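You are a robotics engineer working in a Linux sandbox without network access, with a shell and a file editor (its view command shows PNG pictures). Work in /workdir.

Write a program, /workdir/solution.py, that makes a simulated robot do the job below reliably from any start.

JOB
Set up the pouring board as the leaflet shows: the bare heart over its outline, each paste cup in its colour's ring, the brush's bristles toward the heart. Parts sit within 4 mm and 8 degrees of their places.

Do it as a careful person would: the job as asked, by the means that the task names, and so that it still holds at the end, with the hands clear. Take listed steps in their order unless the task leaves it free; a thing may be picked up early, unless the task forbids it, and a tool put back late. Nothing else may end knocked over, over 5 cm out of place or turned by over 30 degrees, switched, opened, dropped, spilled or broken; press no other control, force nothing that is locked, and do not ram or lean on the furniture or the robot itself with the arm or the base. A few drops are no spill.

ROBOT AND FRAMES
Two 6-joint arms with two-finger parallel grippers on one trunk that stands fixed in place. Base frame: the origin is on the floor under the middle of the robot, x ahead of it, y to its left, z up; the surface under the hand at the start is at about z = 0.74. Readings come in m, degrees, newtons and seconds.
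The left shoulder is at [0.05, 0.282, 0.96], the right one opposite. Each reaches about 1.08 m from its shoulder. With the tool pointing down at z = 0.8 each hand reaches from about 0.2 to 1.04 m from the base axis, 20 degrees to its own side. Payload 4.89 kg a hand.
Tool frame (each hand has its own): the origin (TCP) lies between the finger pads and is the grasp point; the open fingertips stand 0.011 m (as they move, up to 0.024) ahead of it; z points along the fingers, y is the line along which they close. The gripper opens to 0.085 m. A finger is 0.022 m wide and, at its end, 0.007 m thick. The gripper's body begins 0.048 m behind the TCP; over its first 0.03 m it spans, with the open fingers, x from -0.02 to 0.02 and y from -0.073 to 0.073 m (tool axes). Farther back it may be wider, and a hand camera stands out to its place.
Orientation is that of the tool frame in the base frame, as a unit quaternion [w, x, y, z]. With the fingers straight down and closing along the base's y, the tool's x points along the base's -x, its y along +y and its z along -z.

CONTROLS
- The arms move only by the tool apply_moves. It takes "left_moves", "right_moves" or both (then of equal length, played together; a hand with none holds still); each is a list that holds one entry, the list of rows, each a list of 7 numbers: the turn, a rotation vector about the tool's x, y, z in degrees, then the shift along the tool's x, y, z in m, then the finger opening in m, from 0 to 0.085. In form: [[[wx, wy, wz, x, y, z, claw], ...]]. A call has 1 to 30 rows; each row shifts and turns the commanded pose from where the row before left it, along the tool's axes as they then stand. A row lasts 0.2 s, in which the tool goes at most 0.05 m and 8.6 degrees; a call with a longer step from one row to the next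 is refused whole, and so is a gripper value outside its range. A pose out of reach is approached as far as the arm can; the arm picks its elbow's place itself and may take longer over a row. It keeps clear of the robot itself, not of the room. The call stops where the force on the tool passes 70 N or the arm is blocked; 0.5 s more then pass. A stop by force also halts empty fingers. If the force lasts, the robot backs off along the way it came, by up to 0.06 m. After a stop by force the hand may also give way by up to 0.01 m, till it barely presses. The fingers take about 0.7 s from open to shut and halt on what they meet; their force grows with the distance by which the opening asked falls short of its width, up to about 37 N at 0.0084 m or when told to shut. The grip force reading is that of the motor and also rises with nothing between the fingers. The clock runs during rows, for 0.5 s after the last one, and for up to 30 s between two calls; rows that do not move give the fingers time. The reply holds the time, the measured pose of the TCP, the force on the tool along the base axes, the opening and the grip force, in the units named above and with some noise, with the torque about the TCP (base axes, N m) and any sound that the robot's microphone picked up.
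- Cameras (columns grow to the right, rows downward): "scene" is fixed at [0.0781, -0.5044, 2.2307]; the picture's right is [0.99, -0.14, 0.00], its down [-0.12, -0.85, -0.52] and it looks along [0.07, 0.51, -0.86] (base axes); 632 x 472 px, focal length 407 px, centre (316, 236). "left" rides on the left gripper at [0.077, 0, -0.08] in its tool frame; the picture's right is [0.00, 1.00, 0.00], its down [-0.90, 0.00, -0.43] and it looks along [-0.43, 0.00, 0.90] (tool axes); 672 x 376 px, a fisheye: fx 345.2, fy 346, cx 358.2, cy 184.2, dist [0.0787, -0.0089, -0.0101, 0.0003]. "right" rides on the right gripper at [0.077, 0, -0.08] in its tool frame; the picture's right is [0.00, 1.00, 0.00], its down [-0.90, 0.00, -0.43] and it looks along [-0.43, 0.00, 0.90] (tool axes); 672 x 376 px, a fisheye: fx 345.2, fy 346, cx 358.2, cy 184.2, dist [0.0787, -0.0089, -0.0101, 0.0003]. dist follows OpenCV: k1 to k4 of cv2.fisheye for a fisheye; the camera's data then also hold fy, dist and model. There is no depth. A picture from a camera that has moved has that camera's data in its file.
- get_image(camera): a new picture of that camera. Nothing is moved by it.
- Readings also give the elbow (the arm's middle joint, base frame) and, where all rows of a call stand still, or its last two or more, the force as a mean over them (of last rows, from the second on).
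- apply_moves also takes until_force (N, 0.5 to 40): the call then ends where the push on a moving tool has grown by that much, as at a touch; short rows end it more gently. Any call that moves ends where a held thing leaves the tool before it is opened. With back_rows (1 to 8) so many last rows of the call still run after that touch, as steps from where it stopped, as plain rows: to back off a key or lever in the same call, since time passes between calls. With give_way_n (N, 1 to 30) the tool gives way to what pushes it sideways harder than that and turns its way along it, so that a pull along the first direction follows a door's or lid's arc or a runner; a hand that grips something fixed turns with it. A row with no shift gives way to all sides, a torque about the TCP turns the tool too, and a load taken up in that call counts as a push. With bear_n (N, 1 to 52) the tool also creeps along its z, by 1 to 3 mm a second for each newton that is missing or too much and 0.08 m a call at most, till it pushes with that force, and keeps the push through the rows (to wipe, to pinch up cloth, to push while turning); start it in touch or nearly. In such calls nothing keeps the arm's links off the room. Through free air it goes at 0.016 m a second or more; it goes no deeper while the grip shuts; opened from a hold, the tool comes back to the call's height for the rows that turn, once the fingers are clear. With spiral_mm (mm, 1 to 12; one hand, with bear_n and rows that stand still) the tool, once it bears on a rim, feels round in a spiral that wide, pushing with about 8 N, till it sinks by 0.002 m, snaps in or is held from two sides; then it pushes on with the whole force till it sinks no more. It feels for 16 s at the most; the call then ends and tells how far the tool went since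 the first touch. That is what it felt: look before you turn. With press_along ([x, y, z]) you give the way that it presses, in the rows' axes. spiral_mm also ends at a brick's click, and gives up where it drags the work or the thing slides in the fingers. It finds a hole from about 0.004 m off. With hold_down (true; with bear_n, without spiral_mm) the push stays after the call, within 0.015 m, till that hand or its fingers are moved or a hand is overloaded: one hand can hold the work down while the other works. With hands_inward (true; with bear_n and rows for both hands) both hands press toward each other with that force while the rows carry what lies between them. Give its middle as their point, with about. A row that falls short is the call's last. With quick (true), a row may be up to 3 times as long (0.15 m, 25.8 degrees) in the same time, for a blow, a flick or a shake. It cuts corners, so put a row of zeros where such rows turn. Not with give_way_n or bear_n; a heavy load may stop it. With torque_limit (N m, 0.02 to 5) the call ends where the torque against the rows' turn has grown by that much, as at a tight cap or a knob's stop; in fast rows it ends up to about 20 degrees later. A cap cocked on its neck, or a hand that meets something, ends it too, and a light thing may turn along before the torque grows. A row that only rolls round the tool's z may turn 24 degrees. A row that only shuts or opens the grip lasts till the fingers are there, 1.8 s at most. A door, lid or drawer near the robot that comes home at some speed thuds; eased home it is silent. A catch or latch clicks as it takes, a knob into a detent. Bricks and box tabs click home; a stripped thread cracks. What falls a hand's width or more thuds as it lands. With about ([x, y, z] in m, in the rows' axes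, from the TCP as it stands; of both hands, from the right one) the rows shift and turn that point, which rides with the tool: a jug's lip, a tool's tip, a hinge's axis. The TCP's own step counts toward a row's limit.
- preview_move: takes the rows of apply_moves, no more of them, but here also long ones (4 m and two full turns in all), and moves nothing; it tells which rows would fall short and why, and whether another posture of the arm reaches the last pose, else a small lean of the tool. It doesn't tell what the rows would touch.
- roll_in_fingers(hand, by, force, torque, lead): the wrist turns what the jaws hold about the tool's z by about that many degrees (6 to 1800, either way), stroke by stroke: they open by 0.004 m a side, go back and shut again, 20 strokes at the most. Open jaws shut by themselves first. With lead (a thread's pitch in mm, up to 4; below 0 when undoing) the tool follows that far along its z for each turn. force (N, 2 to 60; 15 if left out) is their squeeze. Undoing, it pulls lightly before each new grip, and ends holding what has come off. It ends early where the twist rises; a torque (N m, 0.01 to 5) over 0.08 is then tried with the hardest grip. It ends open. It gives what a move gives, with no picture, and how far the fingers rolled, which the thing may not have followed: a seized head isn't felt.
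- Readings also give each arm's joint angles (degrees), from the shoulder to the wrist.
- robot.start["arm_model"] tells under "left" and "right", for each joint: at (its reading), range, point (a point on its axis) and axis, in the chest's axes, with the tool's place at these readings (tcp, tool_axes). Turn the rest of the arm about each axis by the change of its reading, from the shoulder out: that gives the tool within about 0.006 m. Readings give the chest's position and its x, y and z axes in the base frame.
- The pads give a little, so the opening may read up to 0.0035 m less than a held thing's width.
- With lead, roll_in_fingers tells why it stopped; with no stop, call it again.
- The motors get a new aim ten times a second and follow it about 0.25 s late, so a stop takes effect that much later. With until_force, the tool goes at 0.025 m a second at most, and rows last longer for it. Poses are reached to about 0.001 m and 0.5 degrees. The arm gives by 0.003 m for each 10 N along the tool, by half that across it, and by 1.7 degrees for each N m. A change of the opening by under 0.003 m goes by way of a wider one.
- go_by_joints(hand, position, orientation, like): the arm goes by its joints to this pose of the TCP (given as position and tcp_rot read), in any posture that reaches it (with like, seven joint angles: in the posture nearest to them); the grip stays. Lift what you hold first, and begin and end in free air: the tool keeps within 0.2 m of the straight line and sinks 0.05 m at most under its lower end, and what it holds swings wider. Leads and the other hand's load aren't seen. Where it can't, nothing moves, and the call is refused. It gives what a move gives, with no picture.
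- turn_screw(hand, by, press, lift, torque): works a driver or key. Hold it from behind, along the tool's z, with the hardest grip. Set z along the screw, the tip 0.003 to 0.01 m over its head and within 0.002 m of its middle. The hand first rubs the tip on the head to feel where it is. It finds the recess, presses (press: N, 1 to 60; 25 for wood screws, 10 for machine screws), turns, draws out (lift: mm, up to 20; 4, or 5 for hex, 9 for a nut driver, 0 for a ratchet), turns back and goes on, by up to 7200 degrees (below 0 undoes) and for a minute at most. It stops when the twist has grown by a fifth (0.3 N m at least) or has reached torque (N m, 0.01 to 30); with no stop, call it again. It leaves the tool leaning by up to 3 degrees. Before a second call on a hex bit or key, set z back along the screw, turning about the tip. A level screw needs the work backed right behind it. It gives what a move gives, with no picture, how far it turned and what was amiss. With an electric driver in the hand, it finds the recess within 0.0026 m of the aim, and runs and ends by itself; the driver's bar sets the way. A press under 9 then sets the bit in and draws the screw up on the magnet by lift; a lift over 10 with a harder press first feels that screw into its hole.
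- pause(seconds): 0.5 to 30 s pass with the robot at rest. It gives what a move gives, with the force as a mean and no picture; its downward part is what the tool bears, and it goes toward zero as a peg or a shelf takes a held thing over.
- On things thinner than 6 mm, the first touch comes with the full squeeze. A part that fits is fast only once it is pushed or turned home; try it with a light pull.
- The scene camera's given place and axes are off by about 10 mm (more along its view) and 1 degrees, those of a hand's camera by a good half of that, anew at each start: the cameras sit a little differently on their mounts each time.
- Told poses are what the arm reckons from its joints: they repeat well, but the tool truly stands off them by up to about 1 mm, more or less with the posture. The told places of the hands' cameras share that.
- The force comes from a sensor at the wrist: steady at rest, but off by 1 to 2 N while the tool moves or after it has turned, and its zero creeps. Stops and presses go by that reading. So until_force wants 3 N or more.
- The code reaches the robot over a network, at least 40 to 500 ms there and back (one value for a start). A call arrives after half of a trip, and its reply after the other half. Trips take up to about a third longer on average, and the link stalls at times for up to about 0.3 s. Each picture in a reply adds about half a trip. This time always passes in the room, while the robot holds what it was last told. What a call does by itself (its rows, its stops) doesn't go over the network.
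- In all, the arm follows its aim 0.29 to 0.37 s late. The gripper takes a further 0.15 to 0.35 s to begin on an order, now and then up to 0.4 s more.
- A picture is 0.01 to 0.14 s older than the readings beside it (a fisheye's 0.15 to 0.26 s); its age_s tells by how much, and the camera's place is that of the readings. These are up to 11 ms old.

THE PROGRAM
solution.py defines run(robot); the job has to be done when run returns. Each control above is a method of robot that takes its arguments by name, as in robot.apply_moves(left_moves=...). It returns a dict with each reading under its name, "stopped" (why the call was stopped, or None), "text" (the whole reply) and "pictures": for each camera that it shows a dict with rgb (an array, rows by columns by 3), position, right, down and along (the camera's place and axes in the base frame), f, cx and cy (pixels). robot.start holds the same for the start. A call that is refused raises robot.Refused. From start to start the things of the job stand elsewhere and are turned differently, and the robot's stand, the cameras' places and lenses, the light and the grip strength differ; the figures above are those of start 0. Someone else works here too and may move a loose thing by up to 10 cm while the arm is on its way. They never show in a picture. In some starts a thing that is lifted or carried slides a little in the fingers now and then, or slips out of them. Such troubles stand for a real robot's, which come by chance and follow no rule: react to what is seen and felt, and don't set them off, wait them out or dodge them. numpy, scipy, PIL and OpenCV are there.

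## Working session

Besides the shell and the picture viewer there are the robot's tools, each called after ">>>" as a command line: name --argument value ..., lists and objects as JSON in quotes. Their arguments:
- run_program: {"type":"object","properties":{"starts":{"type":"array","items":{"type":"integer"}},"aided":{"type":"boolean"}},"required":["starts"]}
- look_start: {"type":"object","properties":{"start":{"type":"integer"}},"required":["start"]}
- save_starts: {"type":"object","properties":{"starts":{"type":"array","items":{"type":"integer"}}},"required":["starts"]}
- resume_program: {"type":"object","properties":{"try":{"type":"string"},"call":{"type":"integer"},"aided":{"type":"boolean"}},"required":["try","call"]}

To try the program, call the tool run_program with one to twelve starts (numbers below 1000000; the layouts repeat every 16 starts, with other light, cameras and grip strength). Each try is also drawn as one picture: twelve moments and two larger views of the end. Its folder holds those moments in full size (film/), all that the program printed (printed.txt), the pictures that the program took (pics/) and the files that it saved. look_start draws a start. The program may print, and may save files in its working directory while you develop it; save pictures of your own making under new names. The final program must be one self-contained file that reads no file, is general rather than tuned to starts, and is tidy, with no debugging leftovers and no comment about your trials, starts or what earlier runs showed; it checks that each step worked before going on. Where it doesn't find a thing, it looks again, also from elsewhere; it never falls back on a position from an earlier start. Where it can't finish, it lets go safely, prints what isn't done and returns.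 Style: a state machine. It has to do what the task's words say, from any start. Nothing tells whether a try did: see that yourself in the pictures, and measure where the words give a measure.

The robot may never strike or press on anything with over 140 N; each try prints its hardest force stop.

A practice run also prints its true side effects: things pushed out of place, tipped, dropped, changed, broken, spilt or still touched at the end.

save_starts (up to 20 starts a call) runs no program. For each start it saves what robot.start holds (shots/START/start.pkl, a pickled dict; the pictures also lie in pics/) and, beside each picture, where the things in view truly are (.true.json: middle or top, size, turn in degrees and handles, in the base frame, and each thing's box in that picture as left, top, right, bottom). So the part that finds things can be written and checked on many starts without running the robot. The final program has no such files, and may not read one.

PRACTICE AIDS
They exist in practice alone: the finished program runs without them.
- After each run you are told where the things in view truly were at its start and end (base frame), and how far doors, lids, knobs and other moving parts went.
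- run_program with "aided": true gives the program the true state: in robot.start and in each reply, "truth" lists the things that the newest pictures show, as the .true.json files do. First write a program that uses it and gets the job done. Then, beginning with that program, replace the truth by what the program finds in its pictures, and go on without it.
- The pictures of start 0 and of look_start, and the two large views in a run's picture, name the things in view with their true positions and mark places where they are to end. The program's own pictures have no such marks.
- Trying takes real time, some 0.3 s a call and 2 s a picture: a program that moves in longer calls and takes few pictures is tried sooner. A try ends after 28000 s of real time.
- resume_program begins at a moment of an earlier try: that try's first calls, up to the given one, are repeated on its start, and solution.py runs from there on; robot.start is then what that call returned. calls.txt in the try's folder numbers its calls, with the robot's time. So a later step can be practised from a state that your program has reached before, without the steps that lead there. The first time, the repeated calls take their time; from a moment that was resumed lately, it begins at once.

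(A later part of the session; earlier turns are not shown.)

```bash
cd /workdir && cat src/40_things.py
```

```text
# ---------------------------------------------------------------------------------------------
# The things of the job
# ---------------------------------------------------------------------------------------------

BOARD_Z = 0.754
DISCS = [(-0.106, -0.030), (-0.044, -0.030), (-0.119, 0.037), (-0.031, 0.037)]
RINGS = {"silver": (0.062, 0.003), "gold": (0.132, 0.075), "red": (0.062, 0.075), "blue": (0.132, 0.003)}
COLOURS = {"silver": SILVER, "gold": GOLD, "red": RED, "blue": BLUE}
HEART_PLACE, BRUSH_PLACE, STICK_PLACE = (-0.075, -0.013), (0.070, -0.098), (0.132, -0.055)
LEANS = np.array([0, 15, -15, 30, -30, 42, -42, 54, -54]) * DEG


class Thing:
    """Something of known shape; its pose is None while it is not known.

    mark is a spot to look for first: its place, radius and contrast, and how many such to try.
    size is about its half length, grain the pixel step of a first search, near the distance under
    which a camera sees more than its shape is true to, and resting its pose but for place and heading.
    """
    grain, near = 3.5, 0.2
    resting = shift(z=TABLE_Z)

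    def __init__(self, name):
        self.name, self.pose = name, None

    def turns(self, pose):
        """How far it may be turned about the vertical, either way, before it looks the same."""
        return np.pi

    def slack(self, pose, reach=0.0, swing=0.0):
        """The spans of a search and the spreads of a fit for the thing on its support."""
        turns = self.turns(pose)
        return (reach, reach, 0, 0, 0, min(swing, turns)), (0.01, 0.01, 0, 0, 0, min(0.1, turns))

    def restings(self):
        """The poses, but for place and heading, in which it may have come to rest."""
        return [self.resting]

    def has_room(self, pose, solids):
        return True

    def outline(self):
        """Some points on it, to aim a camera at."""
        points = self.edges(np.array([0.3, 0, 1]))[:, :3]
        return transform(self.pose, points[::1 + len(points) // 24])


def heart_outline(count=120):
    """Points on the heart's edge and their outward normals; the tip points along -y."""
    side, tip = 0.105, np.array([0, -0.082])
    along = (np.arange(count // 5) + 0.5) / (count // 5)
    arc = -np.pi / 4 + np.pi * (np.arange(3 * count // 10) + 0.5) / (3 * count // 10)
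    normals = np.vstack([np.tile(unit(np.array([1.0, -1.0])), (len(along), 1)),
                         np.c_[np.cos(arc), np.sin(arc)]])
    points = np.vstack([tip + side * along[:, None] * unit(np.ones(2)),
                        tip + side * np.array([0.5, 1.5]) / np.sqrt(2) + side / 2 * normals[len(along):]])
    return tuple(np.pad(np.vstack([half, half[::-1] * [-1, 1]]), ((0, 0), (0, 1)))
                 for half in (points, normals))


class Board(Thing):
    """The frame lies in the middle of the top face."""
    size, grain = 0.17, 6
    resting = shift(z=BOARD_Z)
    mark = ((*DISCS[3], 0.003), 0.021, DARK, 14)

    def edges(self, eye):
        line, normals = heart_outline(100)
        line, tangents = line + (*HEART_PLACE, 0), np.cross(UP, normals)
        edges = [edge_points(line + 0.0012 * outward, tangents, outward, eye, (*DARK[:4], 0.5))[k::2]
                 for k, outward in enumerate((normals, -normals))]
        edges += [silhouette(circle(x, y, 0.0203, 20), (0, 0.0035), eye, DARK, -0.0003) for x, y in DISCS]
        edges += [silhouette(circle(*RINGS[colour], 0.0214 if colour == "blue" else 0.0275, 28), (0, 0.012),
                             eye, contrast) for colour, contrast in COLOURS.items()]
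        block = rectangle(np.subtract(STICK_PLACE, (0.0127, 0.0098)), np.add(STICK_PLACE, (0.0127, 0.0098)))
        return np.vstack([*edges, silhouette(block, (0, 0.028), eye, DARK)])

    def solids(self):
        x, y = STICK_PLACE
        solids = [box(self.pose, (-0.17, -0.115, -0.014), (0.17, 0.115, 0)),
                  box(self.pose, (x - 0.013, y - 0.01, 0), (x + 0.013, y + 0.01, 0.028))]
        solids += [box(self.pose, (x - 0.004, -0.109, 0), (x + 0.004, -0.087, 0.02)) for x in (0.03, 0.11)]
        solids += [Cone(self.pose, *RINGS[colour], (0, 0.012), [0.022 if colour == "blue" else 0.028] * 2)
                   for colour in RINGS]
        return solids


class Holder(Thing):
    """The stand on which brush and stick come; the frame lies on the table."""
    size, grain = 0.08, 4
    mark = ((0.06, 0.001, 0.012), 0.026, BROWN, 14)

    def edges(self, eye):
        base = silhouette(rectangle((-0.08, -0.032), (0.08, 0.004)), (0, 0.012), eye, BROWN)
        wing = silhouette(rectangle((0.044, 0.004), (0.08, 0.032)), (0, 0.012), eye, BROWN)
        return np.vstack([base[(base[:, 0] < 0.044) | (base[:, 1] < 0)], wing[wing[:, 1] > 0.005]])

    def solids(self):
        return [box(self.pose, (-0.08, -0.032, 0), (0.08, 0.004, 0.012)),
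                box(self.pose, (0.044, 0.004, 0), (0.08, 0.032, 0.012)),
                box(self.pose, (0.049, 0.009, 0), (0.075, 0.029, 0.04)),
                *(box(self.pose, (x - 0.004, -0.024, 0), (x + 0.004, -0.002, 0.032)) for x in (-0.06, 0.02))]


class Rest(Thing):
    """The block on which the heart comes; the frame lies on the table."""
    UNDER_HEART = level(0, 0.005, -0.0355, -8 * DEG)

    def solids(self):
        return [box(self.pose, (-0.045, -0.04, 0), (0.045, 0.04, 0.032))]

    def top(self):
        return transform(self.pose, list(product((-0.045, 0.045), (-0.04, 0.04), [0.032])))


class Leaflet(Thing):
    """The frame lies in the middle of the foot line, with y toward the wall."""
    FACE = turn(x=60 * DEG)
    size = 0.12
    resting = level(0, 0, TABLE_Z, -np.pi / 2)
    mark = (transform(FACE, (0.112, 0.05, 0)), 0.022, WOOD, 12)

    def turns(self, pose):
        return 25 * DEG

    def edges(self, eye):
        line, normals = heart_outline(30)
        printed = [((0.3 * line + (0.112, 0.047, 0), normals), WOOD),
                   (rectangle((0.083, 0.015), (0.186, 0.085), 0.015), (*DARK[:4], 0.5)),
                   (circle(0.153, 0.073, 0.0088, 10), RED), (circle(0.174, 0.073, 0.0088, 10), GOLD),
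                   (circle(0.025, 0.08, 0.008, 10), RED), (circle(0.046, 0.076, 0.0075, 10), GOLD)]
        eye = transform(inverse(self.FACE), eye)
        return moved_edges(self.FACE, np.vstack([edge_points(line, np.cross(UP, normals), normals, eye, contrast)
                                                 for (line, normals), contrast in printed]))

    def solids(self):
        """The leaflet itself, its neighbour to the left and the wall behind them."""
        face, ahead = self.FACE[:3, 2], np.array([1, 0, 0])
        return [Convex(self.pose, [((0, -0.002, 0), face), (0.215 * ahead, ahead), (-0.215 * ahead, -ahead),
                                   ((0, 0, 0.27), UP)]),
                Convex(self.pose, [((0, -0.03, 0), face), (-0.42 * ahead, ahead), ((0, 0, 0.3), UP)]),
                Convex(self.pose, [((0, 0.2, 0), (0, -1, 0))])]


# ---------------------------------------------------------------------------------------------
# The parts to be moved
# ---------------------------------------------------------------------------------------------

@dataclass
class Grip:
    """The tool's pose in a part's frame, the part's width there and how awkward that hold is."""
    pose: np.ndarray
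    width: float
    cost: float = 0.0


@dataclass
class Stance:
    """How the tool takes a part where it rests, as (pose, opening) steps; backward, how it leaves it."""
    approach: list
    tilting: list = field(default_factory=list)
    cost: float = 0.0
    joints: np.ndarray = None

    @property
    def hover(self):
        return self.approach[0][0]

    @property
    def grasp(self):
        return (self.approach + self.tilting)[-1][0]


class Part(Thing):
    """A thing to be moved.

    seats are its places in the board's frame, and seat is the one it has been seen to sit in.
    socket is how deep it sinks into its seat, hover how far back the tool begins its approach,
    margins how much wider than the part the fingers are to take and to leave it, and play the
    spans of a search and the spreads of a fit for it in the fingers, along the tool's axes.
    """
    spins = (0.0,)
    seat, lift, hover = None, 0.03, 0.075
    play = (0.012, 0, 0.012, 0, 12 * DEG, 0), (0.003, 0.001, 0.003, 0, 0.06, 0)

    def has_room(self, pose, solids):
        return clearance(placed_balls(pose[None], self.balls()), solids)[0] > -0.007

    def stances(self, pose, grip, taking):
        """The ways to hold the part by this grip where it rests at pose."""
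        opening = grip.width + self.margins[not taking]
        grasps = [pose @ turn(z=spin) @ grip.pose for spin in self.spins]
        return [Stance([(grasp @ shift(z=-back), opening) for back in (self.hover, 0.03, 0)]) for grasp in grasps]

    def stays(self, sight, pose):
        """Whether a sight, if only a weak one, bears out that the part is at pose."""
        return sight.support > 0.38 and sight.seen > 0.15 and close(sight.pose, pose, 0.004, 5 * DEG)

    def restings(self):
        return [self.resting, raised(self.resting, BOARD_Z - TABLE_Z)]

    def sits(self, pose, goal):
        """Whether the part at pose is well within the leeway of its place."""
        return apart(pose, goal) < 0.0028 and abs(wrap(yaw_of(pose) - yaw_of(goal))) < 4 * DEG


class Round(Part):
    """An upright turned shape of (height, radius) points; the frame lies in its foot."""
    spins = np.arange(0, 360, 15) * DEG
    size, grain = 0.03, 2.5

    def turns(self, pose):
        return 0 if pose[2, 2] > 0.7 else np.pi

    def sits(self, pose, goal):
        return apart(pose, goal) < 0.003 and abs(pose[2, 3] - goal[2, 3]) < 0.003

    def solids(self):
        return [Cone(self.pose, 0, 0, (low[0], high[0]), (low[1], high[1]))
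                for low, high in zip(self.profile, self.profile[1:])]

    def balls(self):
        heights, radii = np.array(self.profile).T
        return np.array([(r * np.cos(a), r * np.sin(a), z, 0.006)
                         for z in np.linspace(0.004, heights[-1] - 0.004, 5)
                         for r in [np.interp(z, heights, radii) - 0.005] for a in np.arange(8) * np.pi / 4])

    def grips(self):
        return [Grip(pointing((0, 0, self.grip_height), 0, lean), self.width, abs(lean) * (1.0 if lean > 0 else 1.1))
                for lean in LEANS]


class Riser(Round):
    profile = [(0, 0.026), (0.04, 0.0195)]
    seats, socket = [shift(*disc) for disc in DISCS], 0.004
    grip_height, width, margins = 0.038, 0.046, (0.029, 0.016)
    mark = ((0, 0, 0.04), 0.0195, PALE_BLUE, 16)

    def edges(self, eye):
        return np.vstack([silhouette(circle(0, 0, 0.0193), (0.0395, 0.04), eye, PALE_BLUE),
                          silhouette(circle(0, 0, 0.0257), (0, 0.04), eye, FAINT, -0.0065)])

    def top(self):
        return transform(self.pose, circle(0, 0, 0.0195)[0] + 0.04 * UP)


class PasteCup(Round):
    profile = [(0, 0.019), (0.057, 0.0275)]
    socket, near = 0.012, 0.3
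    grip_height, width, margins = 0.052, 0.055, (0.025, 0.012)

    def __init__(self, colour):
        super().__init__(f"{colour} paste cup")
        self.seats = [shift(*RINGS[colour])]
        self.mark = ((0, 0, 0.055), 0.026, COLOURS[colour], 8)

    def edges(self, eye):
        contrast = self.mark[2]
        wall = silhouette(circle(0, 0, 0.0188), (0, 0.054), eye, FAINT, 0.0075)
        radius, height = (0.0263, 0.0562) if contrast is SILVER else (0.0282, 0.0556)
        rim = silhouette(circle(0, 0, radius, 48), (height, 0.057), eye, contrast, band=eye[2] < 0.057)
        return np.vstack([wall[wall[:, 2] < 0.05], rim])


class Dropper(Round):
    profile = [(0, 0.0165), (0.055, 0.0165), (0.066, 0.0105), (0.078, 0.0105), (0.098, 0.003)]
    seats, socket, hover = [shift(*RINGS["blue"])], 0.012, 0.09
    grip_height, width, margins = 0.054, 0.033, (0.027, 0.012)
    mark = ((0, 0, 0.03), 0.016, BLUE, 8)

    def edges(self, eye):
        return np.vstack([silhouette(circle(0, 0, 0.0163, 48), (0.0146, 0.049), eye, BLUE, band=True),
                          silhouette(circle(0, 0, 0.0162, 16), (0, 0.055), eye, FAINT)])


class Brush(Part):
    """The frame lies in the middle, with the bristles toward -x."""
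    PIECES = [((-0.075, -0.064), 0.0027, 0.0008, DARK), ((-0.035, -0.009), 0.0037, 0, DARK),
              ((-0.009, 0.0785), 0.0042, -0.0014, PLAIN)]
    IN_HOLDER = shift(-0.02, -0.013, 0.028)
    seats, socket, margins = [shift(*BRUSH_PLACE, 0.016)], 0.008, (0.027, 0.016)
    size, grain = 0.08, 2
    resting = shift(z=TABLE_Z + 0.004)
    mark = ((-0.022, 0, 0), 0.008, DARK, 20)

    def edges(self, eye):
        axis = turn(y=np.pi / 2)
        eye = transform(inverse(axis), eye)
        return moved_edges(axis, np.vstack([silhouette(circle(0, 0, radius, 12), span, eye, contrast, flare, True)
                                            for span, radius, flare, contrast in self.PIECES]))

    def solids(self):
        return [box(self.pose, (-0.08, -0.004, -0.004), (0.08, 0.004, 0.004))]

    def balls(self):
        return np.array([(x, 0, 0, 0.006) for x in np.linspace(-0.076, 0.076, 17)])

    def grips(self):
        return [Grip(pointing((0, 0, 0.0135 - 0.003 * abs(lean)), heading, lean), 0.008, abs(lean))
                for heading in (0, np.pi) for lean in LEANS[:7]]


class Stick(Part):
    """The frame lies in the lower end, with x across the flat side."""
    IN_HOLDER = shift(0.062, 0.019, 0.012)
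    seats, socket, margins = [shift(*STICK_PLACE)], 0.028, (0.028, 0.018)
    spins, lift, hover = (0.0, np.pi), 0.042, 0.06
    play = (0, 0, 0, 0, 8 * DEG, 0), (0.0003, 0.001, 0.0003, 0, 0.1, 0)
    size, grain = 0.114, 1.5
    mark = ((0, 0, 0.057), 0.008, WOOD, 20)

    def slack(self, pose, reach=0.0, swing=0.0):
        """Upright in a slot it can only lean."""
        if pose[2, 2] < 0.7:
            return super().slack(pose, reach, swing)
        return (0.002, 0.002, 0, 5 * DEG, 5 * DEG, 0), (0.001, 0.001, 0, 0.05, 0.05, 0)

    def sits(self, pose, goal):
        return apart(pose @ shift(z=0.057), goal) < 0.0033

    def edges(self, eye):
        return silhouette(rectangle((-0.005, -0.001), (0.005, 0.001), 0.003), (0, 0.114), eye, TAN)

    def solids(self):
        return [box(self.pose, (-0.007, -0.003, 0), (0.007, 0.003, 0.114))]

    def balls(self):
        return np.array([(0, 0, z, 0.006) for z in np.linspace(0.005, 0.109, 12)])

    def grips(self):
        return [Grip(pointing((0, 0, 0.1), 0, lean), 0.002, abs(lean)) for lean in LEANS[:7]]


class Heart(Part):
    """The frame lies in the middle, with the tip toward -y.

    It is too wide for the jaws, so it is pinched by an edge.  The gripper clears the table only with
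    its fingers pitched down.  They jam on the edge at that pitch and, as they shut, tilt the heart
    about the far side of its support till it lies flat between them.
    """
    LOBE, RADIUS, HALF, BITE = np.array([0.0371, 0.0294, 0]), 0.0525, 0.0035, 0.028
    PITCHES = np.array([(16, 24), (16, 30), (22, 30), (22, 36), (28, 36), (22, 42), (28, 42)]) * DEG
    seats, socket, lift = [shift(*HEART_PLACE, 0.0435)], 0.0, 0.025
    play = (0.015, 0, 0.015, 0, 10 * DEG, 0), (0.01, 0.001, 0.01, 0, 0.1, 0)
    size, grain = 0.085, 5
    resting = shift(z=TABLE_Z + 0.0355)
    mark = ((0, 0.008, 0), 0.06, WOOD, 5)

    def __init__(self, name, bearers):
        super().__init__(name)
        self.bearers = bearers

    def restings(self):
        return [self.resting, shift(z=BOARD_Z + self.seats[0][2, 3])]

    def edges(self, eye):
        return silhouette(heart_outline(), (-self.HALF, self.HALF), eye, WOOD)

    def solids(self):
        square = self.pose @ level(0, -0.082, 0, np.pi / 4)
        return [box(square, (0, 0, -self.HALF), (0.105, 0.105, self.HALF)),
                *(Cone(self.pose, side * self.LOBE[0], self.LOBE[1], (-self.HALF, self.HALF), [self.RADIUS] * 2)
                  for side in (-1, 1))]

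    def balls(self):
        edge = heart_outline(40)[0]
        points = np.vstack([scale * edge[::skip] for scale, skip in ((0.96, 1), (0.7, 2), (0.4, 3))])
        return np.c_[points, np.full(len(points), 0.005)]

    def grips(self):
        spots = [(self.LOBE * [side, 1, 1] + self.RADIUS * np.array([np.cos(a), np.sin(a), 0]), a)
                 for side, angles in ((1, range(-45, 11, 11)), (-1, range(170, 226, 11)))
                 for a in np.array(angles) * DEG]
        spots += [((0.007 * np.cos(a), -0.071 + 0.007 * np.sin(a), 0), a) for a in np.arange(230, 311, 10) * DEG]
        return [Grip(pointing(spot, normal + np.pi, np.pi / 2) @ level(0, 0, self.BITE - fingertip(0.02), roll),
                     2 * self.HALF) for spot, normal in spots for roll in (np.pi / 2, -np.pi / 2)]

    def stances(self, pose, grip, taking):
        flat = pose @ grip.pose
        tip = level(*flat[:3, 3] + self.HALF * UP, np.arctan2(flat[1, 2], flat[0, 2])) @ shift(x=fingertip(0.02))
        edge = transform(inverse(tip) @ pose, heart_outline(400)[0])
        bite = -edge[abs(edge[:, 1]) < 0.011, 0].min()
        tops = [thing.top() for thing in self.bearers if thing.pose is not None and apart(thing.pose, pose) < 0.1]
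        if not tops:
            return []
        pivot = shift(transform(inverse(tip), np.vstack(tops))[:, 0].max(), 0, -2 * self.HALF)

        def jam(tilt, slant):
            """The tool with its upper fingertip on the tilted heart and its fingers slanted across the edge."""
            gap = bite * np.sin(slant) + 2 * self.HALF * np.cos(slant)
            fingers = pivot @ turn(y=tilt) @ inverse(pivot) @ turn(y=slant) @ shift(z=self.HALF - gap / 2)
            return tip @ fingers @ inverse(tip) @ flat, gap

        stances = []
        for tilt, pitch in self.PITCHES:
            tilting = [jam(part * tilt, (1 - part) * pitch) for part in np.linspace(0, 1, 7)]
            entry, opening = tilting[0][0], tilting[0][1] + 0.01
            outside = entry @ shift(z=-0.036)
            approach = [(raised(outside, 0.08), opening), (outside, opening), (entry, opening)]
            stances.append(Stance(approach, tilting, 2 * tilt + pitch))
        return stances
```

```bash
cd /workdir && cat src/45_scene.py src/55_hand.py src/60_plan.py
```

```text
# ---------------------------------------------------------------------------------------------
# What is known of the table
# ---------------------------------------------------------------------------------------------

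class Clutter:
    """Whatever else lies about: cells that every view shows coloured or dark, taken as low posts."""
    CORNER, CELL, SHAPE, TOP = np.array([0.1, -0.8]), 0.008, (150, 220), TABLE_Z + 0.026
    centre, extent = np.zeros(3), np.inf

    def __init__(self, views, solids):
        cells = np.moveaxis(np.indices(self.SHAPE), 0, -1) * self.CELL + self.CORNER
        places = np.dstack([cells, np.full(self.SHAPE, TABLE_Z + 0.008)])
        seen, plain = np.zeros((2, *self.SHAPE), bool)
        for view in views:
            pixels = view.project(places)
            light, *tints = np.moveaxis(view.sample(view.channels, pixels), -1, 0)
            seen |= view.shows(pixels)
            plain |= view.shows(pixels) & (np.hypot(*tints) < 0.15) & (light > 0.35)
        known = clearance(point_balls(places.reshape(-1, 3)), solids) < 0.03
        taken = (seen & ~plain & ~known.reshape(self.SHAPE)).astype(np.uint8)
        taken = cv2.morphologyEx(taken, cv2.MORPH_OPEN, np.ones((2, 2), np.uint8))
        self.room = (cv2.distanceTransform(1 - taken, cv2.DIST_L2, 5) - 1.5) * self.CELL
        self.bare = cells[plain & (self.room > 0.05)]

    def distance(self, points):
        cells = np.clip((points[:, :2] - self.CORNER) / self.CELL + 0.5, 0, np.array(self.SHAPE) - 1)
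        return np.hypot(np.maximum(self.room[tuple(cells.astype(int).T)], 0),
                        np.maximum(points[:, 2] - self.TOP, 0))


class Scene:
    """The things of the job; parts are listed in the leaflet's order."""

    def __init__(self):
        self.board, self.leaflet = Board("board"), Leaflet("leaflet")
        self.holder, self.rest = Holder("brush holder"), Rest("heart's rest")
        self.risers = [Riser(f"riser cup {number}") for number in (1, 2, 3, 4)]
        self.heart = Heart("heart", [self.rest, *self.risers])
        self.cups = [PasteCup(colour) for colour in ("silver", "gold", "red")]
        self.dropper, self.tools = Dropper("dropper"), [Brush("brush"), Stick("stir stick")]
        self.parts = [*self.risers, self.heart, *self.cups, self.dropper, *self.tools]
        self.clutter = None

    @property
    def mapped(self):
        return self.clutter is not None

    def solids(self, *but):
        """The solids of the things whose places are known, but for those named."""
        things = [self.board, self.leaflet, self.holder, self.rest, *self.parts]
        return [solid for thing in things if thing.pose is not None and thing not in but
                for solid in thing.solids()]

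    def obstacles(self, *but):
        return [slab(TABLE_Z), *filter(None, [self.clutter]), *self.solids(*but)]

    def missing(self):
        """The things to look for, the plainest to see first."""
        things = [self.heart, self.holder, *self.cups[::-1], self.dropper, *self.risers, *self.tools]
        return [thing for thing in things if thing.pose is None]

    def forget(self, part):
        """Take a part as lost; if it was in the holder, that may have been moved with all on it."""
        on_holder = [tool for tool in self.tools if tool.pose is not None and self.holder.pose is not None
                     and apart(tool.pose, self.holder.pose @ tool.IN_HOLDER) < 0.005]
        for thing in [self.holder, *on_holder] if part in on_holder else [part]:
            thing.pose = None
        part.seat = None

    def berths(self, thing):
        """The places made for a part, where it is looked for first."""
        berths = [self.board.pose @ seat for seat in thing.seats] if thing in self.parts and self.mapped else []
        if thing in self.tools and self.holder.pose is not None:
            berths.append(self.holder.pose @ thing.IN_HOLDER)
        return berths

    def locate(self, thing, views, least_seen=0.3):
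        """Give the thing the pose that the views agree on best; of several views, two must see it."""
        solids, best = self.solids(thing), 0
        sights = [track(view, thing, berth, solids=solids) for berth, view in product(self.berths(thing), views)]
        for resting in thing.restings() if self.mapped else [thing.resting]:
            sights += discover(views, thing, resting, solids)
        for guess in [sight.pose for sight in sights if sight.sure]:
            agreed = [view for view in views if view.sees(transform(guess, thing.mark[0]))
                      and track(view, thing, guess, 0.006, 2 * DEG, solids).sure]
            if len(agreed) >= min(2, len(views)):
                joint = fit(agreed, thing, guess, shift(*guess[:3, 3]), thing.slack(guess)[1], solids)
                score = (joint.support - 0.45) * len(agreed)
                if joint.sure and joint.seen > least_seen and score > best and thing.has_room(joint.pose, solids):
                    best, thing.pose = score, joint.pose

    def complete(self, views):
        """Look for the missing things in the views; return whether all are known now."""
        for thing in self.missing() if len(views) > 1 else []:
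            if thing in self.tools and not self.mapped:
                thing.pose = next(iter(self.berths(thing)), None)
            else:
                self.locate(thing, views)
            if thing is self.heart and thing.pose is not None and abs(thing.pose - thing.resting)[2, 3] < 0.002:
                if self.rest.pose is None or apart(self.rest.pose, thing.pose) > 0.03:
                    self.rest.pose = thing.pose @ Rest.UNDER_HEART
        if not self.mapped and not self.missing():
            self.clutter = Clutter(views, self.solids())
        return not self.missing()

    def board_in(self, view, hiding=()):
        """The board's pose as this view has it, so that the arm's and the camera's errors drop out."""
        board, solids = self.board, [*self.solids(self.board), *hiding]
        sight = fit([view], board, board.pose, board.pose, (0.002, 0.002, 0, 0, 0, 0.003), solids)
        return sight.pose if sight.support > 0.55 and sight.seen > 0.08 else board.pose

    def judge(self, part, view, seat):
        """Look for a part where it was left, and note whether it sits in that seat; return whether it was seen."""
        sight = track(view, part, part.pose, 0.008, 4 * DEG, self.solids(part))
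        if not sight.sure and not part.stays(sight, part.pose):
            return False
        part.pose = sight.pose
        part.seat = seat if seat is not None and part.sits(part.pose, self.board_in(view) @ seat) else None
        return True

    def next_choices(self):
        """The (part, seat) pairs open in the first step of the leaflet that is not done, nearest first."""
        waiting = [part for part in self.parts if part.seat is None]
        parts = [part for part in waiting if part.seats is waiting[0].seats]
        pairs = [(part, seat) for part in parts for seat in part.seats
                 if not any(seat is other.seat for other in self.parts)]
        return sorted(pairs, key=lambda pair: apart(pair[0].pose, self.board.pose @ pair[1]))

    def stops(self, part):
        """Poses at which the part can be put down on its way."""
        if part is self.heart:
            poses = [self.rest.pose @ inverse(Rest.UNDER_HEART) @ turn(z=yaw * DEG) for yaw in (0, 25, -25, 50, -50)]
            return [pose for pose in poses if part.has_room(pose, self.solids(part))]
        if part in self.tools:
            return [self.holder.pose @ part.IN_HOLDER]
        places = np.pad(self.clutter.bare, ((0, 0), (0, 1))) + TABLE_Z * UP
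        places = places[clearance(point_balls(places), self.solids(part), 0.1) > 0.08]
        poses = []
        while len(places) and len(poses) < 8:
            poses.append(shift(*places[np.linalg.norm(places[:, :2] - (0.6, -0.05), axis=1).argmin()]))
            places = places[np.linalg.norm(places - poses[-1][:3, 3], axis=1) > 0.07]
        return poses


# ---------------------------------------------------------------------------------------------
# A hand
# ---------------------------------------------------------------------------------------------

CAMERA, CAMERA_TILT = np.array([0.077, 0, -0.08]), 25.5 * DEG


class Hand:
    """An arm with its gripper and camera.  mount is how the camera sits off its told place."""

    def __init__(self, robot, side):
        self.robot, self.side = robot, side
        sign = 1 if side == "left" else -1
        self.shoulder = SHOULDER * [1, sign, 1]
        self.home = pointing((0.42, 0.52 * sign, 1.08))
        self.mount, self.opening = np.zeros(6), OPEN
        self.read(robot.start)

    def read(self, reply):
        scalar, *vector = reply[f"{self.side}_tcp_rot"]
        self.pose = shift(*reply[f"{self.side}_position"])
        self.pose[:3, :3] = Rotation.from_quat([*vector, scalar]).as_matrix()
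        self.joints = np.delete(reply[f"{self.side}_joint angles"], 2) * DEG
        self.gap = reply[f"{self.side}_finger_gap"]

    def look(self):
        return View(self.robot.get_image(camera=self.side)["pictures"][self.side], self)

    def body(self):
        return Balls(bulk(self, self.pose[None], gripper_balls(self.gap))[2][0])

    def holds(self, width):
        """Whether the shut fingers have halted on something of about that width."""
        return max(self.opening + 0.001, width - 0.006) < self.gap < width + 0.005

    def play(self, poses, **options):
        """Go through the poses, row by row; return why the call stopped early, or None."""
        for first in range(0, len(poses), 30):
            chunk, rows = poses[first:first + 30], []
            for start, end in zip([self.pose, *chunk], chunk):
                change = inverse(start) @ end
                rows.append([float(value) for value in (*rotvec(change) / DEG, *change[:3, 3], self.opening)])
            reply = self.robot.apply_moves(**{f"{self.side}_moves": [rows]}, **options)
            self.read(reply)
            if reply["stopped"]:
                return reply["stopped"]
        return None

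    def follow(self, poses):
        """Go through the poses and make sure of having arrived."""
        stopped = self.play([*poses, poses[-1]])
        if stopped or not close(self.pose, poses[-1], 0.006, 3 * DEG):
            raise Trouble(f"the {self.side} arm fell short ({stopped or 'out of reach'})")

    def go(self, end, pace=1.0, long_way=False):
        """Move along a straight line, starting and ending softly."""
        for stop in between(self.pose, end, 0.8 * pace, 140 * DEG * pace, long_way):
            self.follow(between(self.pose, stop, 0.03 * pace, 5.3 * DEG * pace, eased=True))

    def feel(self, end, step=0.004):
        """Move slowly along a straight line till the tool meets something; return whether it did."""
        return bool(self.play(between(self.pose, end, step), until_force=3))

    def seek_hole(self):
        """Feel round for the hole under what the hand holds, and push it in."""
        self.play([self.pose] * 2, bear_n=6, spiral_mm=4, press_along=(-UP @ self.pose[:3, :3]).tolist())

    def grip(self, opening):
        if abs(opening - self.opening) > 0.002:
            self.opening = float(np.clip(opening, 0, OPEN))
            self.play([self.pose] * 2)


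# ---------------------------------------------------------------------------------------------
# Planning
# ---------------------------------------------------------------------------------------------

NEAR_GAP, TRAVEL_GAP = 0.002, 0.02


def bulk(hand, poses, tool_balls):
    """Joint angles, reach and the balls of arm, gripper and load at each pose."""
    joints, reached, arm = solve_arm(hand.side, poses)
    return joints, reached, np.concatenate([arm, placed_balls(poses, tool_balls)], 1)


def laden_balls(part, grip):
    """The balls of the gripper and of the part in it, in the tool frame."""
    return np.vstack([gripper_balls(grip.width), placed_balls(inverse(grip.pose)[None], part.balls())[0]])


def strain(joints):
    """How awkward joint angles are: near a limit, stretched out or near the wrist's lock."""
    room = np.minimum(joints - JOINT_RANGE[:, 0], JOINT_RANGE[:, 1] - joints).min(-1)
    return np.maximum(0, 1 - room / (20 * DEG)) ** 2


def spread(steps, step=0.02):
    """The (pose, opening) steps with more of them in between."""
    dense = [steps[0]]
    for (start, was), (end, gap) in zip(steps, steps[1:]):
        poses = between(start, end, step)
        dense += zip(poses, np.linspace(was, gap, len(poses) + 1)[1:])
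    return dense


def rate_stances(hand, part, pose, grip, taking, solids):
    """The stances at which this hand can take or leave the part, cheapest first."""
    stances, rated = part.stances(pose, grip, taking), []
    if not stances:
        return []
    lifted = np.array([raised(stance.grasp, part.lift) for stance in stances])
    for stance, angles, ok, laden in zip(stances, *bulk(hand, lifted, laden_balls(part, grip))):
        if not ok:
            continue
        poses, gaps = zip(*spread(stance.approach), *stance.tilting)
        path, reached, arm = solve_arm(hand.side, np.array(poses))
        if not reached.all():
            continue
        tool = np.array([placed_balls(pose[None], gripper_balls(gap))[0] for pose, gap in zip(poses, gaps)])
        gap = min(clearance(np.concatenate([arm, tool], 1), solids).min(), clearance(laden[None], solids)[0])
        if gap > NEAR_GAP:
            stance.cost += strain(path).max() + 3 * max(0, 1 - gap / 0.014) ** 2
            stance.joints = angles
            rated.append(stance)
    return sorted(rated, key=lambda stance: stance.cost)


def route(hand, start, end, tool_balls, solids, floor=TABLE_Z):
    """Legs (pose, long way round) from start to end, as low as the solids and the floor allow; or None."""
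    def gap_along(poses, more=()):
        joints, reached, balls = bulk(hand, poses, tool_balls)
        smooth = reached.all() and abs(np.diff(joints, axis=0)).max(initial=0) < 20 * DEG
        return clearance(balls, [*solids, *more]).min() if smooth else -np.inf

    def room_at(*poses):
        return min(clearance(bulk(hand, np.array(poses), tool_balls)[2], solids).min(), TRAVEL_GAP)

    def climbs(pose, height):
        """Poses at that height that can be reached from pose, straight up or drawn in."""
        inward = np.append(unit(hand.shoulder[:2] - pose[:2, 3]), 0)
        tops = [shift(*(pull * inward + (height - pose[2, 3]) * UP)) @ pose for pull in (0, 0.06, 0.15)]
        return [top for top in tops if gap_along(between(pose, top, 0.015)) > room_at(pose) - 0.004]

    if apart(start, end) < 0.03:
        if gap_along(np.r_[[start], between(start, end, 0.01, 3 * DEG)]) > room_at(start, end) - 0.002:
            return [(end, False)]
    for rise in (0, 0.015, 0.03, 0.05, 0.08, 0.12, 0.17, 0.24):
        height = max(start[2, 3], end[2, 3]) + rise
        for first, last, long_way in product(climbs(start, height), climbs(end, height), (False, True)):
            if gap_along(np.r_[[first], between(first, last, 0.02, 4 * DEG, long_way)], [slab(floor)]) > TRAVEL_GAP:
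                return [(first, False), (last, long_way), (end, False)]
    return None


@dataclass
class Move:
    """How a hand brings a part to a target; seat is None where that is only a stop on the way."""
    hand: Hand
    part: Part
    grip: Grip
    take: Stance
    leave: Stance
    target: np.ndarray
    seat: np.ndarray = None

    def cost(self):
        return (self.grip.cost + self.take.cost + self.leave.cost
                + 0.08 * abs(self.take.joints - self.leave.joints).sum()
                + 0.03 * abs(self.take.joints - self.hand.joints).sum())


def best_move(hands, part, source, target, solids):
    """The easiest move of a part from source to target, or None."""
    moves = []
    for hand, grip in product(hands, part.grips()):
        takes = rate_stances(hand, part, source, grip, True, solids)
        leaves = rate_stances(hand, part, target, grip, False, solids) if takes else []
        moves += [Move(hand, part, grip, take, leave, target) for take, leave in product(takes[:12], leaves[:12])]
    for move in sorted(moves, key=Move.cost)[:25]:
        ends = (raised(stance.grasp, part.lift) for stance in (move.take, move.leave))
        if route(move.hand, *ends, laden_balls(part, move.grip), solids):
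            return move
    return None


def vantages(hand, points, distance, swing, solids, unknown):
    """Tool poses from which the camera sees most of the points, about swing off the arm's own bearing."""
    target = points.mean(0)
    bearing = np.arctan2(*(target - hand.shoulder)[1::-1]) + swing
    poses, costs = [], []
    for aside, pitch, back in product(np.array([0, 25, -25, 50, -50]) * DEG, np.array([15, 30, 45, 55]) * DEG,
                                      (0, 0.06, 0.12)):
        pose = pointing(target, bearing + aside, pitch - CAMERA_TILT)
        gaze = pose[:3, :3] @ (-np.sin(CAMERA_TILT), 0, np.cos(CAMERA_TILT))
        eye = target - distance * gaze - back * np.append(unit((target - hand.shoulder)[:2]), 0)
        pose[:3, 3] = eye - pose[:3, :3] @ CAMERA
        poses.append(pose)
        costs.append(abs(aside) + pitch + 6 * back + 4 * (1 - in_sight(eye, points, solids).mean()))
    joints, reached, balls = bulk(hand, np.array(poses), gripper_balls(OPEN))
    usable = reached & (clearance(balls, [*solids, *unknown]) > TRAVEL_GAP)
    return [poses[k] for k in np.argsort(costs + strain(joints)) if usable[k]]
```

```bash
cd /workdir && cat src/70_job.py; cat dev/spy.py dev/build.py dev/ed.py
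```

```text
# ---------------------------------------------------------------------------------------------
# The job
# ---------------------------------------------------------------------------------------------

SURVEY_SPOTS = {"right": [(0.42, -0.22), (0.78, -0.22)],
                "left": [(0.42, 0.15), (0.76, 0.15), (0.76, 0.48), (0.42, 0.48)]}
SEARCH_SPOTS = list(product((0.7, 0.48, 0.92), (-0.15, 0.15, 0.42)))
TALLEST = TABLE_Z + 0.115
SQUEEZE = 0.009
MOST_TRIES, MOST_AIMS, MOST_TROUBLES = 7, 6, 25


class State(Enum):
    SURVEY = auto()
    CALIBRATE = auto()
    SEARCH = auto()
    PLAN = auto()
    APPROACH = auto()
    GRASP = auto()
    CARRY = auto()
    AIM = auto()
    SET_DOWN = auto()
    CHECK = auto()
    INSPECT = auto()
    RECOVER = auto()
    FINISH = auto()
    END = auto()


class Job:
    """The state machine.  Each state is the method of its name, which returns the next state."""

    def __init__(self, robot):
        self.robot = robot
        self.hands = [Hand(robot, "right"), Hand(robot, "left")]
        self.scene = Scene()
        self.views = []
        self.move, self.holding, self.last_seen = None, False, None
        self.tries, self.aims, self.troubles = Counter(), 0, 0

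    def run(self):
        state = State.SURVEY
        while state is not State.END:
            try:
                state = getattr(self, state.name.lower())()
            except (Trouble, self.robot.Refused) as trouble:
                print(f"{state.name}: {trouble}")
                self.troubles += 1
                if state is State.FINISH:
                    state = State.END
                else:
                    hopeless = self.troubles > MOST_TROUBLES or not self.scene.mapped
                    state = State.FINISH if hopeless else State.RECOVER
        undone = [part.name for part in self.scene.parts if part.seat is None]
        print("Not done: " + ", ".join(undone) if undone else "The pouring board is set up.")

    # States ----------------------------------------------------------------------------------

    def survey(self):
        """Look over the table from above and find the board and the leaflet."""
        scene = self.scene
        for lean in (-8 * DEG, 10 * DEG):
            for hand in self.hands:
                for x, y in SURVEY_SPOTS[hand.side]:
                    hand.go(pointing((x, y, 1.08), 0, lean))
                    self.views.append(hand.look())
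                hand.go(hand.home)
            for thing, view in product((scene.board, scene.leaflet), self.views[::-1]):
                if thing.pose is None:
                    scene.locate(thing, [view], 0.5)
            if scene.board.pose is not None and scene.leaflet.pose is not None:
                return State.CALIBRATE
        raise Trouble("the board and the leaflet are not both to be seen")

    def calibrate(self):
        """Learn how each camera sits from views all round the board."""
        scene = self.scene
        views = [self.look_at(hand, scene.board.outline(), 0.29, swing * DEG)
                 for hand in self.hands for swing in (-100, -50, 0, 50, 100)]
        self.views += [view for view in views if view]
        calibrate(self.views, scene.board, [hand.mount for hand in self.hands])
        scene.locate(scene.leaflet, self.views)
        return State.SEARCH

    def search(self):
        """Find what is missing, from ever more places; the last place it was seen comes first."""
        places = [] if self.last_seen is None else [(*self.last_seen[:2], swing) for swing in (0, 60, -60)]
        places += [(x, y, swing) for swing in (0, 70) for x, y in SEARCH_SPOTS]
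        for x, y, swing in places:
            if self.scene.complete(self.views):
                return State.PLAN
            around = circle(x, y, 0.08, 8)[0] + (TABLE_Z + 0.05) * UP
            hands = sorted(self.hands, key=lambda hand: abs(hand.shoulder[1] - y))
            view = self.look_at(hands[0], around, 0.28, swing * DEG) or self.look_at(hands[1], around, 0.28)
            self.views += [view] if view else []
        print("Not found: " + ", ".join(thing.name for thing in self.scene.missing()))
        return State.FINISH

    def plan(self):
        """Choose the next move in the leaflet's order, by way of a stop where there is no direct one."""
        scene = self.scene
        choices = scene.next_choices()
        if not choices:
            return State.INSPECT
        for (part, seat), direct in [(choice, direct) for direct in (True, False) for choice in choices]:
            goal, solids = scene.board.pose @ seat, scene.obstacles(part)
            for target in [goal] if direct else scene.stops(part):
                move = self.tries[part] < MOST_TRIES and best_move(self.hands, part, part.pose, target, solids)
                if move and (direct or best_move(self.hands, part, target, goal, solids)):
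                    move.seat = seat if direct else None
                    self.move = move
                    self.tries[part] += 1
                    return State.APPROACH
        print(f"No way is left to move the {choices[0][0].name}.")
        return State.FINISH

    def approach(self):
        """Come to the part in stages, looking at each whether it is still where it was."""
        hand, part, take = self.move.hand, self.move.part, self.move.take
        self.park(self.other(hand))
        hand.grip(take.approach[0][1])
        self.travel(hand, take.hover)
        solids, change = self.scene.solids(part), np.eye(4)
        for stage, (pose, _) in enumerate(take.approach):
            if stage and hand.feel(change @ pose):
                raise Trouble(f"the fingers met something on the way to the {part.name}")
            sight = track(hand.look(), part, part.pose, solids=solids)
            if stage == 0 and sight.sure:
                change, part.pose = sight.pose @ inverse(part.pose), sight.pose
                hand.go(change @ pose, 0.4)
            elif not part.stays(sight, part.pose) and (stage == 0 or sight.seen > 0.3):
                raise Trouble(f"the {part.name} is not where it was")
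        take.tilting = [(change @ pose, gap) for pose, gap in take.tilting]
        return State.GRASP

    def grasp(self):
        hand, part, grip, take = self.move.hand, self.move.part, self.move.grip, self.move.take
        hand.grip(max(grip.width - SQUEEZE, 0))
        if not hand.holds(take.tilting[0][1] if take.tilting else grip.width):
            raise Trouble(f"the fingers did not shut on the {part.name}")
        self.holding, self.aims, part.seat = True, 0, None
        if take.tilting:
            hand.follow([pose for pose, _ in spread(take.tilting, 0.006)[1:]])
        hand.go(raised(hand.pose, part.lift), 0.4)
        return State.CARRY

    def carry(self):
        hand, part = self.move.hand, self.move.part
        self.check_hold()
        self.travel(hand, raised(self.move.leave.grasp, part.lift), 0.8)
        self.check_hold()
        part.pose = hand.pose @ inverse(self.move.grip.pose)
        return State.AIM

    def aim(self):
        """See how the part lies in the fingers and where its seat is, and aim anew from that."""
        move, scene = self.move, self.scene
        hand, part, other = move.hand, move.part, self.other(move.hand)
        self.aims += 1
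        if part is scene.heart:
            view = self.look_at(other, part.outline(), 0.3, alone=False)
            self.park(other)
        else:
            view = hand.look()
        if view:
            sight = track_held(view, part, part.pose, hand.pose, [hand.body()] if part is scene.heart else [])
            if sight.sure:
                part.pose = sight.pose
                move.grip.pose = inverse(part.pose) @ hand.pose
            if move.seat is not None:
                move.target = scene.board_in(view, [hand.body()] if part is scene.heart else []) @ move.seat
        if self.aims > MOST_AIMS or not self.choose_leave(move.target):
            raise Trouble(f"the {part.name} cannot be set down as it is held")
        settled = close(hand.pose, raised(move.leave.grasp, part.lift), 0.012, 5 * DEG)
        return State.SET_DOWN if settled else State.CARRY

    def set_down(self):
        """Lower the part till it is felt to sit, and only then let go."""
        hand, part, leave = self.move.hand, self.move.part, self.move.leave
        over, under = raised(leave.grasp, part.lift), raised(leave.grasp, 0 if leave.tilting else -0.004)

        def perched():
            return hand.pose[2, 3] - leave.grasp[2, 3] > max(0.005, part.socket - 0.007)

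        hand.go(over, 0.4)
        hand.go(raised(leave.grasp, part.socket + 0.008), 0.3)
        hand.feel(under, 0.002)
        self.check_hold()
        if perched() and part.socket > 0.005:
            hand.seek_hole()
            hand.feel(raised(hand.pose, under[2, 3] - hand.pose[2, 3]), 0.002)
            self.check_hold()
        if perched():
            hand.go(raised(hand.pose, over[2, 3] - hand.pose[2, 3]), 0.3)
            return State.CARRY
        if leave.tilting:
            hand.follow([pose for pose, _ in spread(leave.tilting[::-1], 0.004)[1:]])
        hand.grip(leave.approach[-1][1])
        self.holding, part.pose = False, self.move.target
        for pose, _ in leave.approach[-2::-1]:
            hand.go(pose, 0.4)
        return State.CHECK

    def check(self):
        """See where the part has come to rest, with a second look where the first leaves doubt."""
        move, scene = self.move, self.scene
        part, found = move.part, False
        looks = [] if part is scene.heart else [move.hand.look]
        looks += [lambda swing=swing: self.look_at(move.hand, part.outline(), 0.24, swing) for swing in (0, 1)]
        for view in filter(None, (look() for look in looks)):
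            found |= scene.judge(part, view, move.seat)
            if found and (move.seat is None or part.seat is not None):
                break
        if not found:
            raise Trouble(f"the {part.name} is not where it was left")
        self.move = None
        return State.PLAN

    def inspect(self):
        """Look over the finished board once more; what has left its place is moved again."""
        scene = self.scene
        views = [self.look_at(hand, scene.board.outline(), 0.32) for hand in self.hands]
        for part in scene.parts[len(scene.risers):]:
            seat, found = part.seat, False
            for view in sorted(filter(None, views), key=lambda view: view.slant(part.pose[:3, 3])):
                if not found or part.seat is None:
                    found |= scene.judge(part, view, seat)
            if not found:
                print(f"INSPECT: the {part.name} is not to be seen in its place")
                self.tries[part] += 1
                self.lose(part)
                return State.SEARCH if self.tries[part] <= MOST_TRIES else State.FINISH
        return State.PLAN if scene.next_choices() else State.FINISH

    def recover(self):
        """After trouble, put a part that is still held down elsewhere, or else back off and look for it."""
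        move = self.move
        if move is None:
            return State.SEARCH
        if self.holding and move.hand.holds(move.grip.width):
            move.seat, self.aims = None, 0
            return State.CARRY if any(map(self.choose_leave, self.scene.stops(move.part))) else State.FINISH
        if self.holding:
            move.part.pose = move.hand.pose @ inverse(move.grip.pose)
        self.move = None
        self.lose(move.part)
        self.let_go(move)
        return State.SEARCH

    def finish(self):
        """Put down whatever is still held and bring both hands clear."""
        if self.holding:
            self.move.hand.feel(raised(self.move.hand.pose, -0.25), 0.01)
            self.let_go(self.move)
        for hand in self.hands:
            self.park(hand)
        return State.END

    # Steps that the states share --------------------------------------------------------------

    def other(self, hand):
        return self.hands[hand is self.hands[0]]

    def obstacles(self, hand):
        load = [self.move.part] if self.holding and hand is self.move.hand else []
        return [*self.scene.obstacles(*load), self.other(hand).body()]

    def way_to(self, hand, end):
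        laden = self.holding and hand is self.move.hand
        balls = laden_balls(self.move.part, self.move.grip) if laden else gripper_balls(hand.opening)
        return route(hand, hand.pose, end, balls, self.obstacles(hand), TALLEST if self.scene.missing() else TABLE_Z)

    def travel(self, hand, end, pace=1.0):
        legs = self.way_to(hand, end)
        if legs is None:
            raise Trouble(f"the {hand.side} arm has no clear way")
        for pose, long_way in legs:
            if long_way or not close(hand.pose, pose, 0.002, DEG):
                hand.go(pose, pace, long_way)

    def park(self, hand):
        if not close(hand.pose, hand.home, 0.02, 5 * DEG):
            self.travel(hand, hand.home)

    def look_at(self, hand, points, distance, swing=0.0, alone=True):
        """A view of the points from that hand, or None where it can get to no good place for it."""
        if alone:
            self.park(self.other(hand))
        unknown = [slab(TALLEST)] if self.scene.missing() else []
        for pose in vantages(hand, points, distance, swing, self.obstacles(hand), unknown)[:8]:
            if self.way_to(hand, pose):
                self.travel(hand, pose)
                hand.grip(OPEN)
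                return hand.look()
        return None

    def check_hold(self):
        if not self.move.hand.holds(self.move.grip.width):
            raise Trouble(f"the {self.move.part.name} has slipped out of the fingers")

    def choose_leave(self, target):
        """Choose how to leave the held part at the target; return whether there is a way."""
        move, hand = self.move, self.move.hand
        leaves = rate_stances(hand, move.part, target, move.grip, False, self.obstacles(hand))
        for leave in sorted(leaves, key=lambda leave: leave.cost + 8 * abs(leave.joints - hand.joints).sum())[:4]:
            if self.way_to(hand, raised(leave.grasp, move.part.lift)):
                move.leave, move.target = leave, target
                return True
        return False

    def let_go(self, move):
        """Open the fingers and draw them back along their own axis, as far as the arm can."""
        hand = move.hand
        hand.grip(max(hand.opening, move.leave.approach[-1][1]))
        self.holding = False
        back = between(hand.pose, hand.pose @ shift(z=-0.05), 0.008)
        hand.play(back[np.cumprod(solve_arm(hand.side, back)[1]) > 0])

    def lose(self, part):
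        self.last_seen, self.views = part.pose[:3, 3], []
        self.scene.forget(part)


def run(robot):
    Job(robot).run()
import pickle as _pk,time as _t,traceback as _tb
np.set_printoptions(precision=3,suppress=True,linewidth=200)
class _Spy:
    def __init__(s,r): s.r=r;s.Refused=r.Refused;s.start=r.start;s.calls=0;s.t=0;s.truth=None
    def apply_moves(s,**k):
        x=s.r.apply_moves(**k);s.calls+=1;s.t=x['time_s'];s.last=x
        if x['stopped'] and 'until_force' not in k or 'spiral_mm' in k: _log('   STOP',x['stopped'],x['text'][-250:].replace('\n',' | ') if 'spiral_mm' in k else '')
        if 'sound' in x['text'].lower() or 'thud' in x['text']: _log('   SOUND',[l for l in x['text'].split('\n') if 'sound' in l.lower() or 'thud' in l])
        return x
    def get_image(s,**k):
        x=s.r.get_image(**k);s.calls+=1;s.truth=x.get('truth');s.pic=x['pictures'][k['camera']];return x
_L=None
def _log(*a): print(*a,file=_L,flush=True)
def _mid(p):
    z={Riser:0.02,PasteCup:0.0285,Dropper:0.049,Stick:0.057}.get(type(p),0);return transform(p.pose,(0,0,z))
def _err(p,truth):
    key={'riser':'riser','heart':'plywood','brush':'dabbing','stir':'stir','dropper':'dropper'}.get(p.name.split()[0],p.name)
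    c=[t for t in truth or [] if key in t['name'] and 'size' in t]
    if not c or p.pose is None: return ''
    t=min(c,key=lambda t:np.linalg.norm(t['centre']-_mid(p)))
    return f"err {((_mid(p)-t['centre'])*1000).round(1)} tilt {np.degrees(np.arccos(min(1,p.pose[2,2]))):.1f}/{t['tilt']}"+(f" yaw {wrap(yaw_of(p.pose)-t['yaw']*DEG)/DEG:.1f}" if not isinstance(p,Round) else '')
def run(robot):
    global _L,track,track_held
    _L=open('log.txt','w');spy=_Spy(robot);job=Job(spy);shots=[];state=['']
    look=Hand.look
    def spylook(h):
        v=look(h);p=dict(spy.pic);p['rgb']=cv2.imencode('.png',p['rgb'])[1];m=job.move
        shots.append(dict(tag=state[0]+' '+(m.part.name if m else ''),side=h.side,pose=h.pose,gap=h.gap,pic=p,truth=spy.truth,call=spy.calls,mount=h.mount.copy(),tool=m and m.hand.pose,things={t.name:t.pose for t in [job.scene.board,job.scene.leaflet,job.scene.holder,job.scene.rest]+job.scene.parts}));return v
    Hand.look=spylook
    seen=[]
    def wrapt(f):
        def g(v,th,guess,*a,**k):
            x=f(v,th,guess,*a,**k)
            if state[0] in('approach','aim','check','inspect'):
                d=inverse(guess)@x.pose;seen.append(f"{x.support:.2f}/{x.seen:.2f}/{np.linalg.norm(d[:3,3])*1000:.1f}mm/{np.linalg.norm(rotvec(d))/DEG:.1f}")
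            return x
        return g
    track=wrapt(track);track_held=wrapt(track_held)
    bi=job.scene.board_in
    def board_in(*a):
        P=bi(*a);seen.append('B'+str(((P-job.scene.board.pose)[:2,3]*1000).round(1)));return P
    job.scene.board_in=board_in
    def wraps(n):
        f=getattr(job,n)
        def g():
            state[0]=n;m=job.move;seen.clear();t0=_t.process_time()
            try: r=f()
            except Exception as e: _log(f'!! {n} c{spy.calls} v{len(shots)}',repr(e),*seen,_err(m.part,spy.truth) if m else '');raise
            m=job.move or m;x=''
            if n=='plan' and job.move: x=f"{m.part.name} {m.hand.side} lean {np.degrees(np.arccos(-m.take.hover[2,2])):.0f},{np.degrees(np.arccos(-m.leave.hover[2,2])):.0f} cost {m.cost():.1f} {'STOP' if m.seat is None else ''} from {m.part.pose[:3,3]}"
            if n in('approach','aim','check'): x=_err(m.part,spy.truth)
            if n=='check': x+=f" seat {m.part.seat is not None} off {apart(shift(*_mid(m.part)),m.target)*1000:.1f}"
            if n=='grasp': x=f'gap {m.hand.gap}'
            if n=='calibrate': x=f"{len(job.views)} views {[h.mount*1000 for h in job.hands]}"
            if n=='search': x=f"{len(job.views)} views"
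            if n!='carry': _log(f"{'' if n in('plan','search','inspect','recover') else '  '}{n} c{spy.calls} v{len(shots)} t{spy.t:.0f} cpu{_t.process_time()-t0:.0f}",x,*seen)
            return r
        setattr(job,n,g)
    for s in State:
        if s is not State.END: wraps(s.name.lower())
    feel=Hand.feel
    def spyfeel(h,end,*a):
        r=feel(h,end,*a)
        if state[0]=='set_down': seen.append(f"feel {r} {((h.pose-job.move.leave.grasp)[:3,3]*1000).round(1)}")
        return r
    Hand.feel=spyfeel
    try: job.run()
    except Exception: _log(_tb.format_exc());raise
    finally: _pk.dump(shots,open('shots.pkl','wb'))
import glob,sys,types
def text(extra=(),skip=()):
    t=''.join(open(f).read() for f in sorted(glob.glob('/workdir/src/*.py')) if not any(s in f for s in skip))
    return t+''.join('\n\n'+open(f).read() for f in extra)
def module(extra=(),skip=()):
    m=types.ModuleType('sol');sys.modules['sol']=m;open('/tmp/sol.py','w').write(text(extra,skip));exec(compile(text(extra,skip),'/tmp/sol.py','exec'),m.__dict__);return m
if __name__=='__main__':
    open('/workdir/solution.py','w').write(text(sys.argv[1:]))
def edit(p,*pairs):
    p='/workdir/src/'+p if '/' not in p else p
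    t=open(p).read()
    for a,b in pairs:
        if isinstance(a,tuple):
            i=t.index(a[0]);j=t.index(a[1],i) if a[1] else len(t);t=t[:i]+b+t[j:]
        else:
            assert a in t,a
            t=t.replace(a,b)
    open(p,'w').write(t)
```

```bash
cd /workdir && python dev/build.py dev/spy.py && wc -l solution.py && ls runs | tail -3
```

```text
1748 solution.py
009_start26
010_start22
011_start22
```

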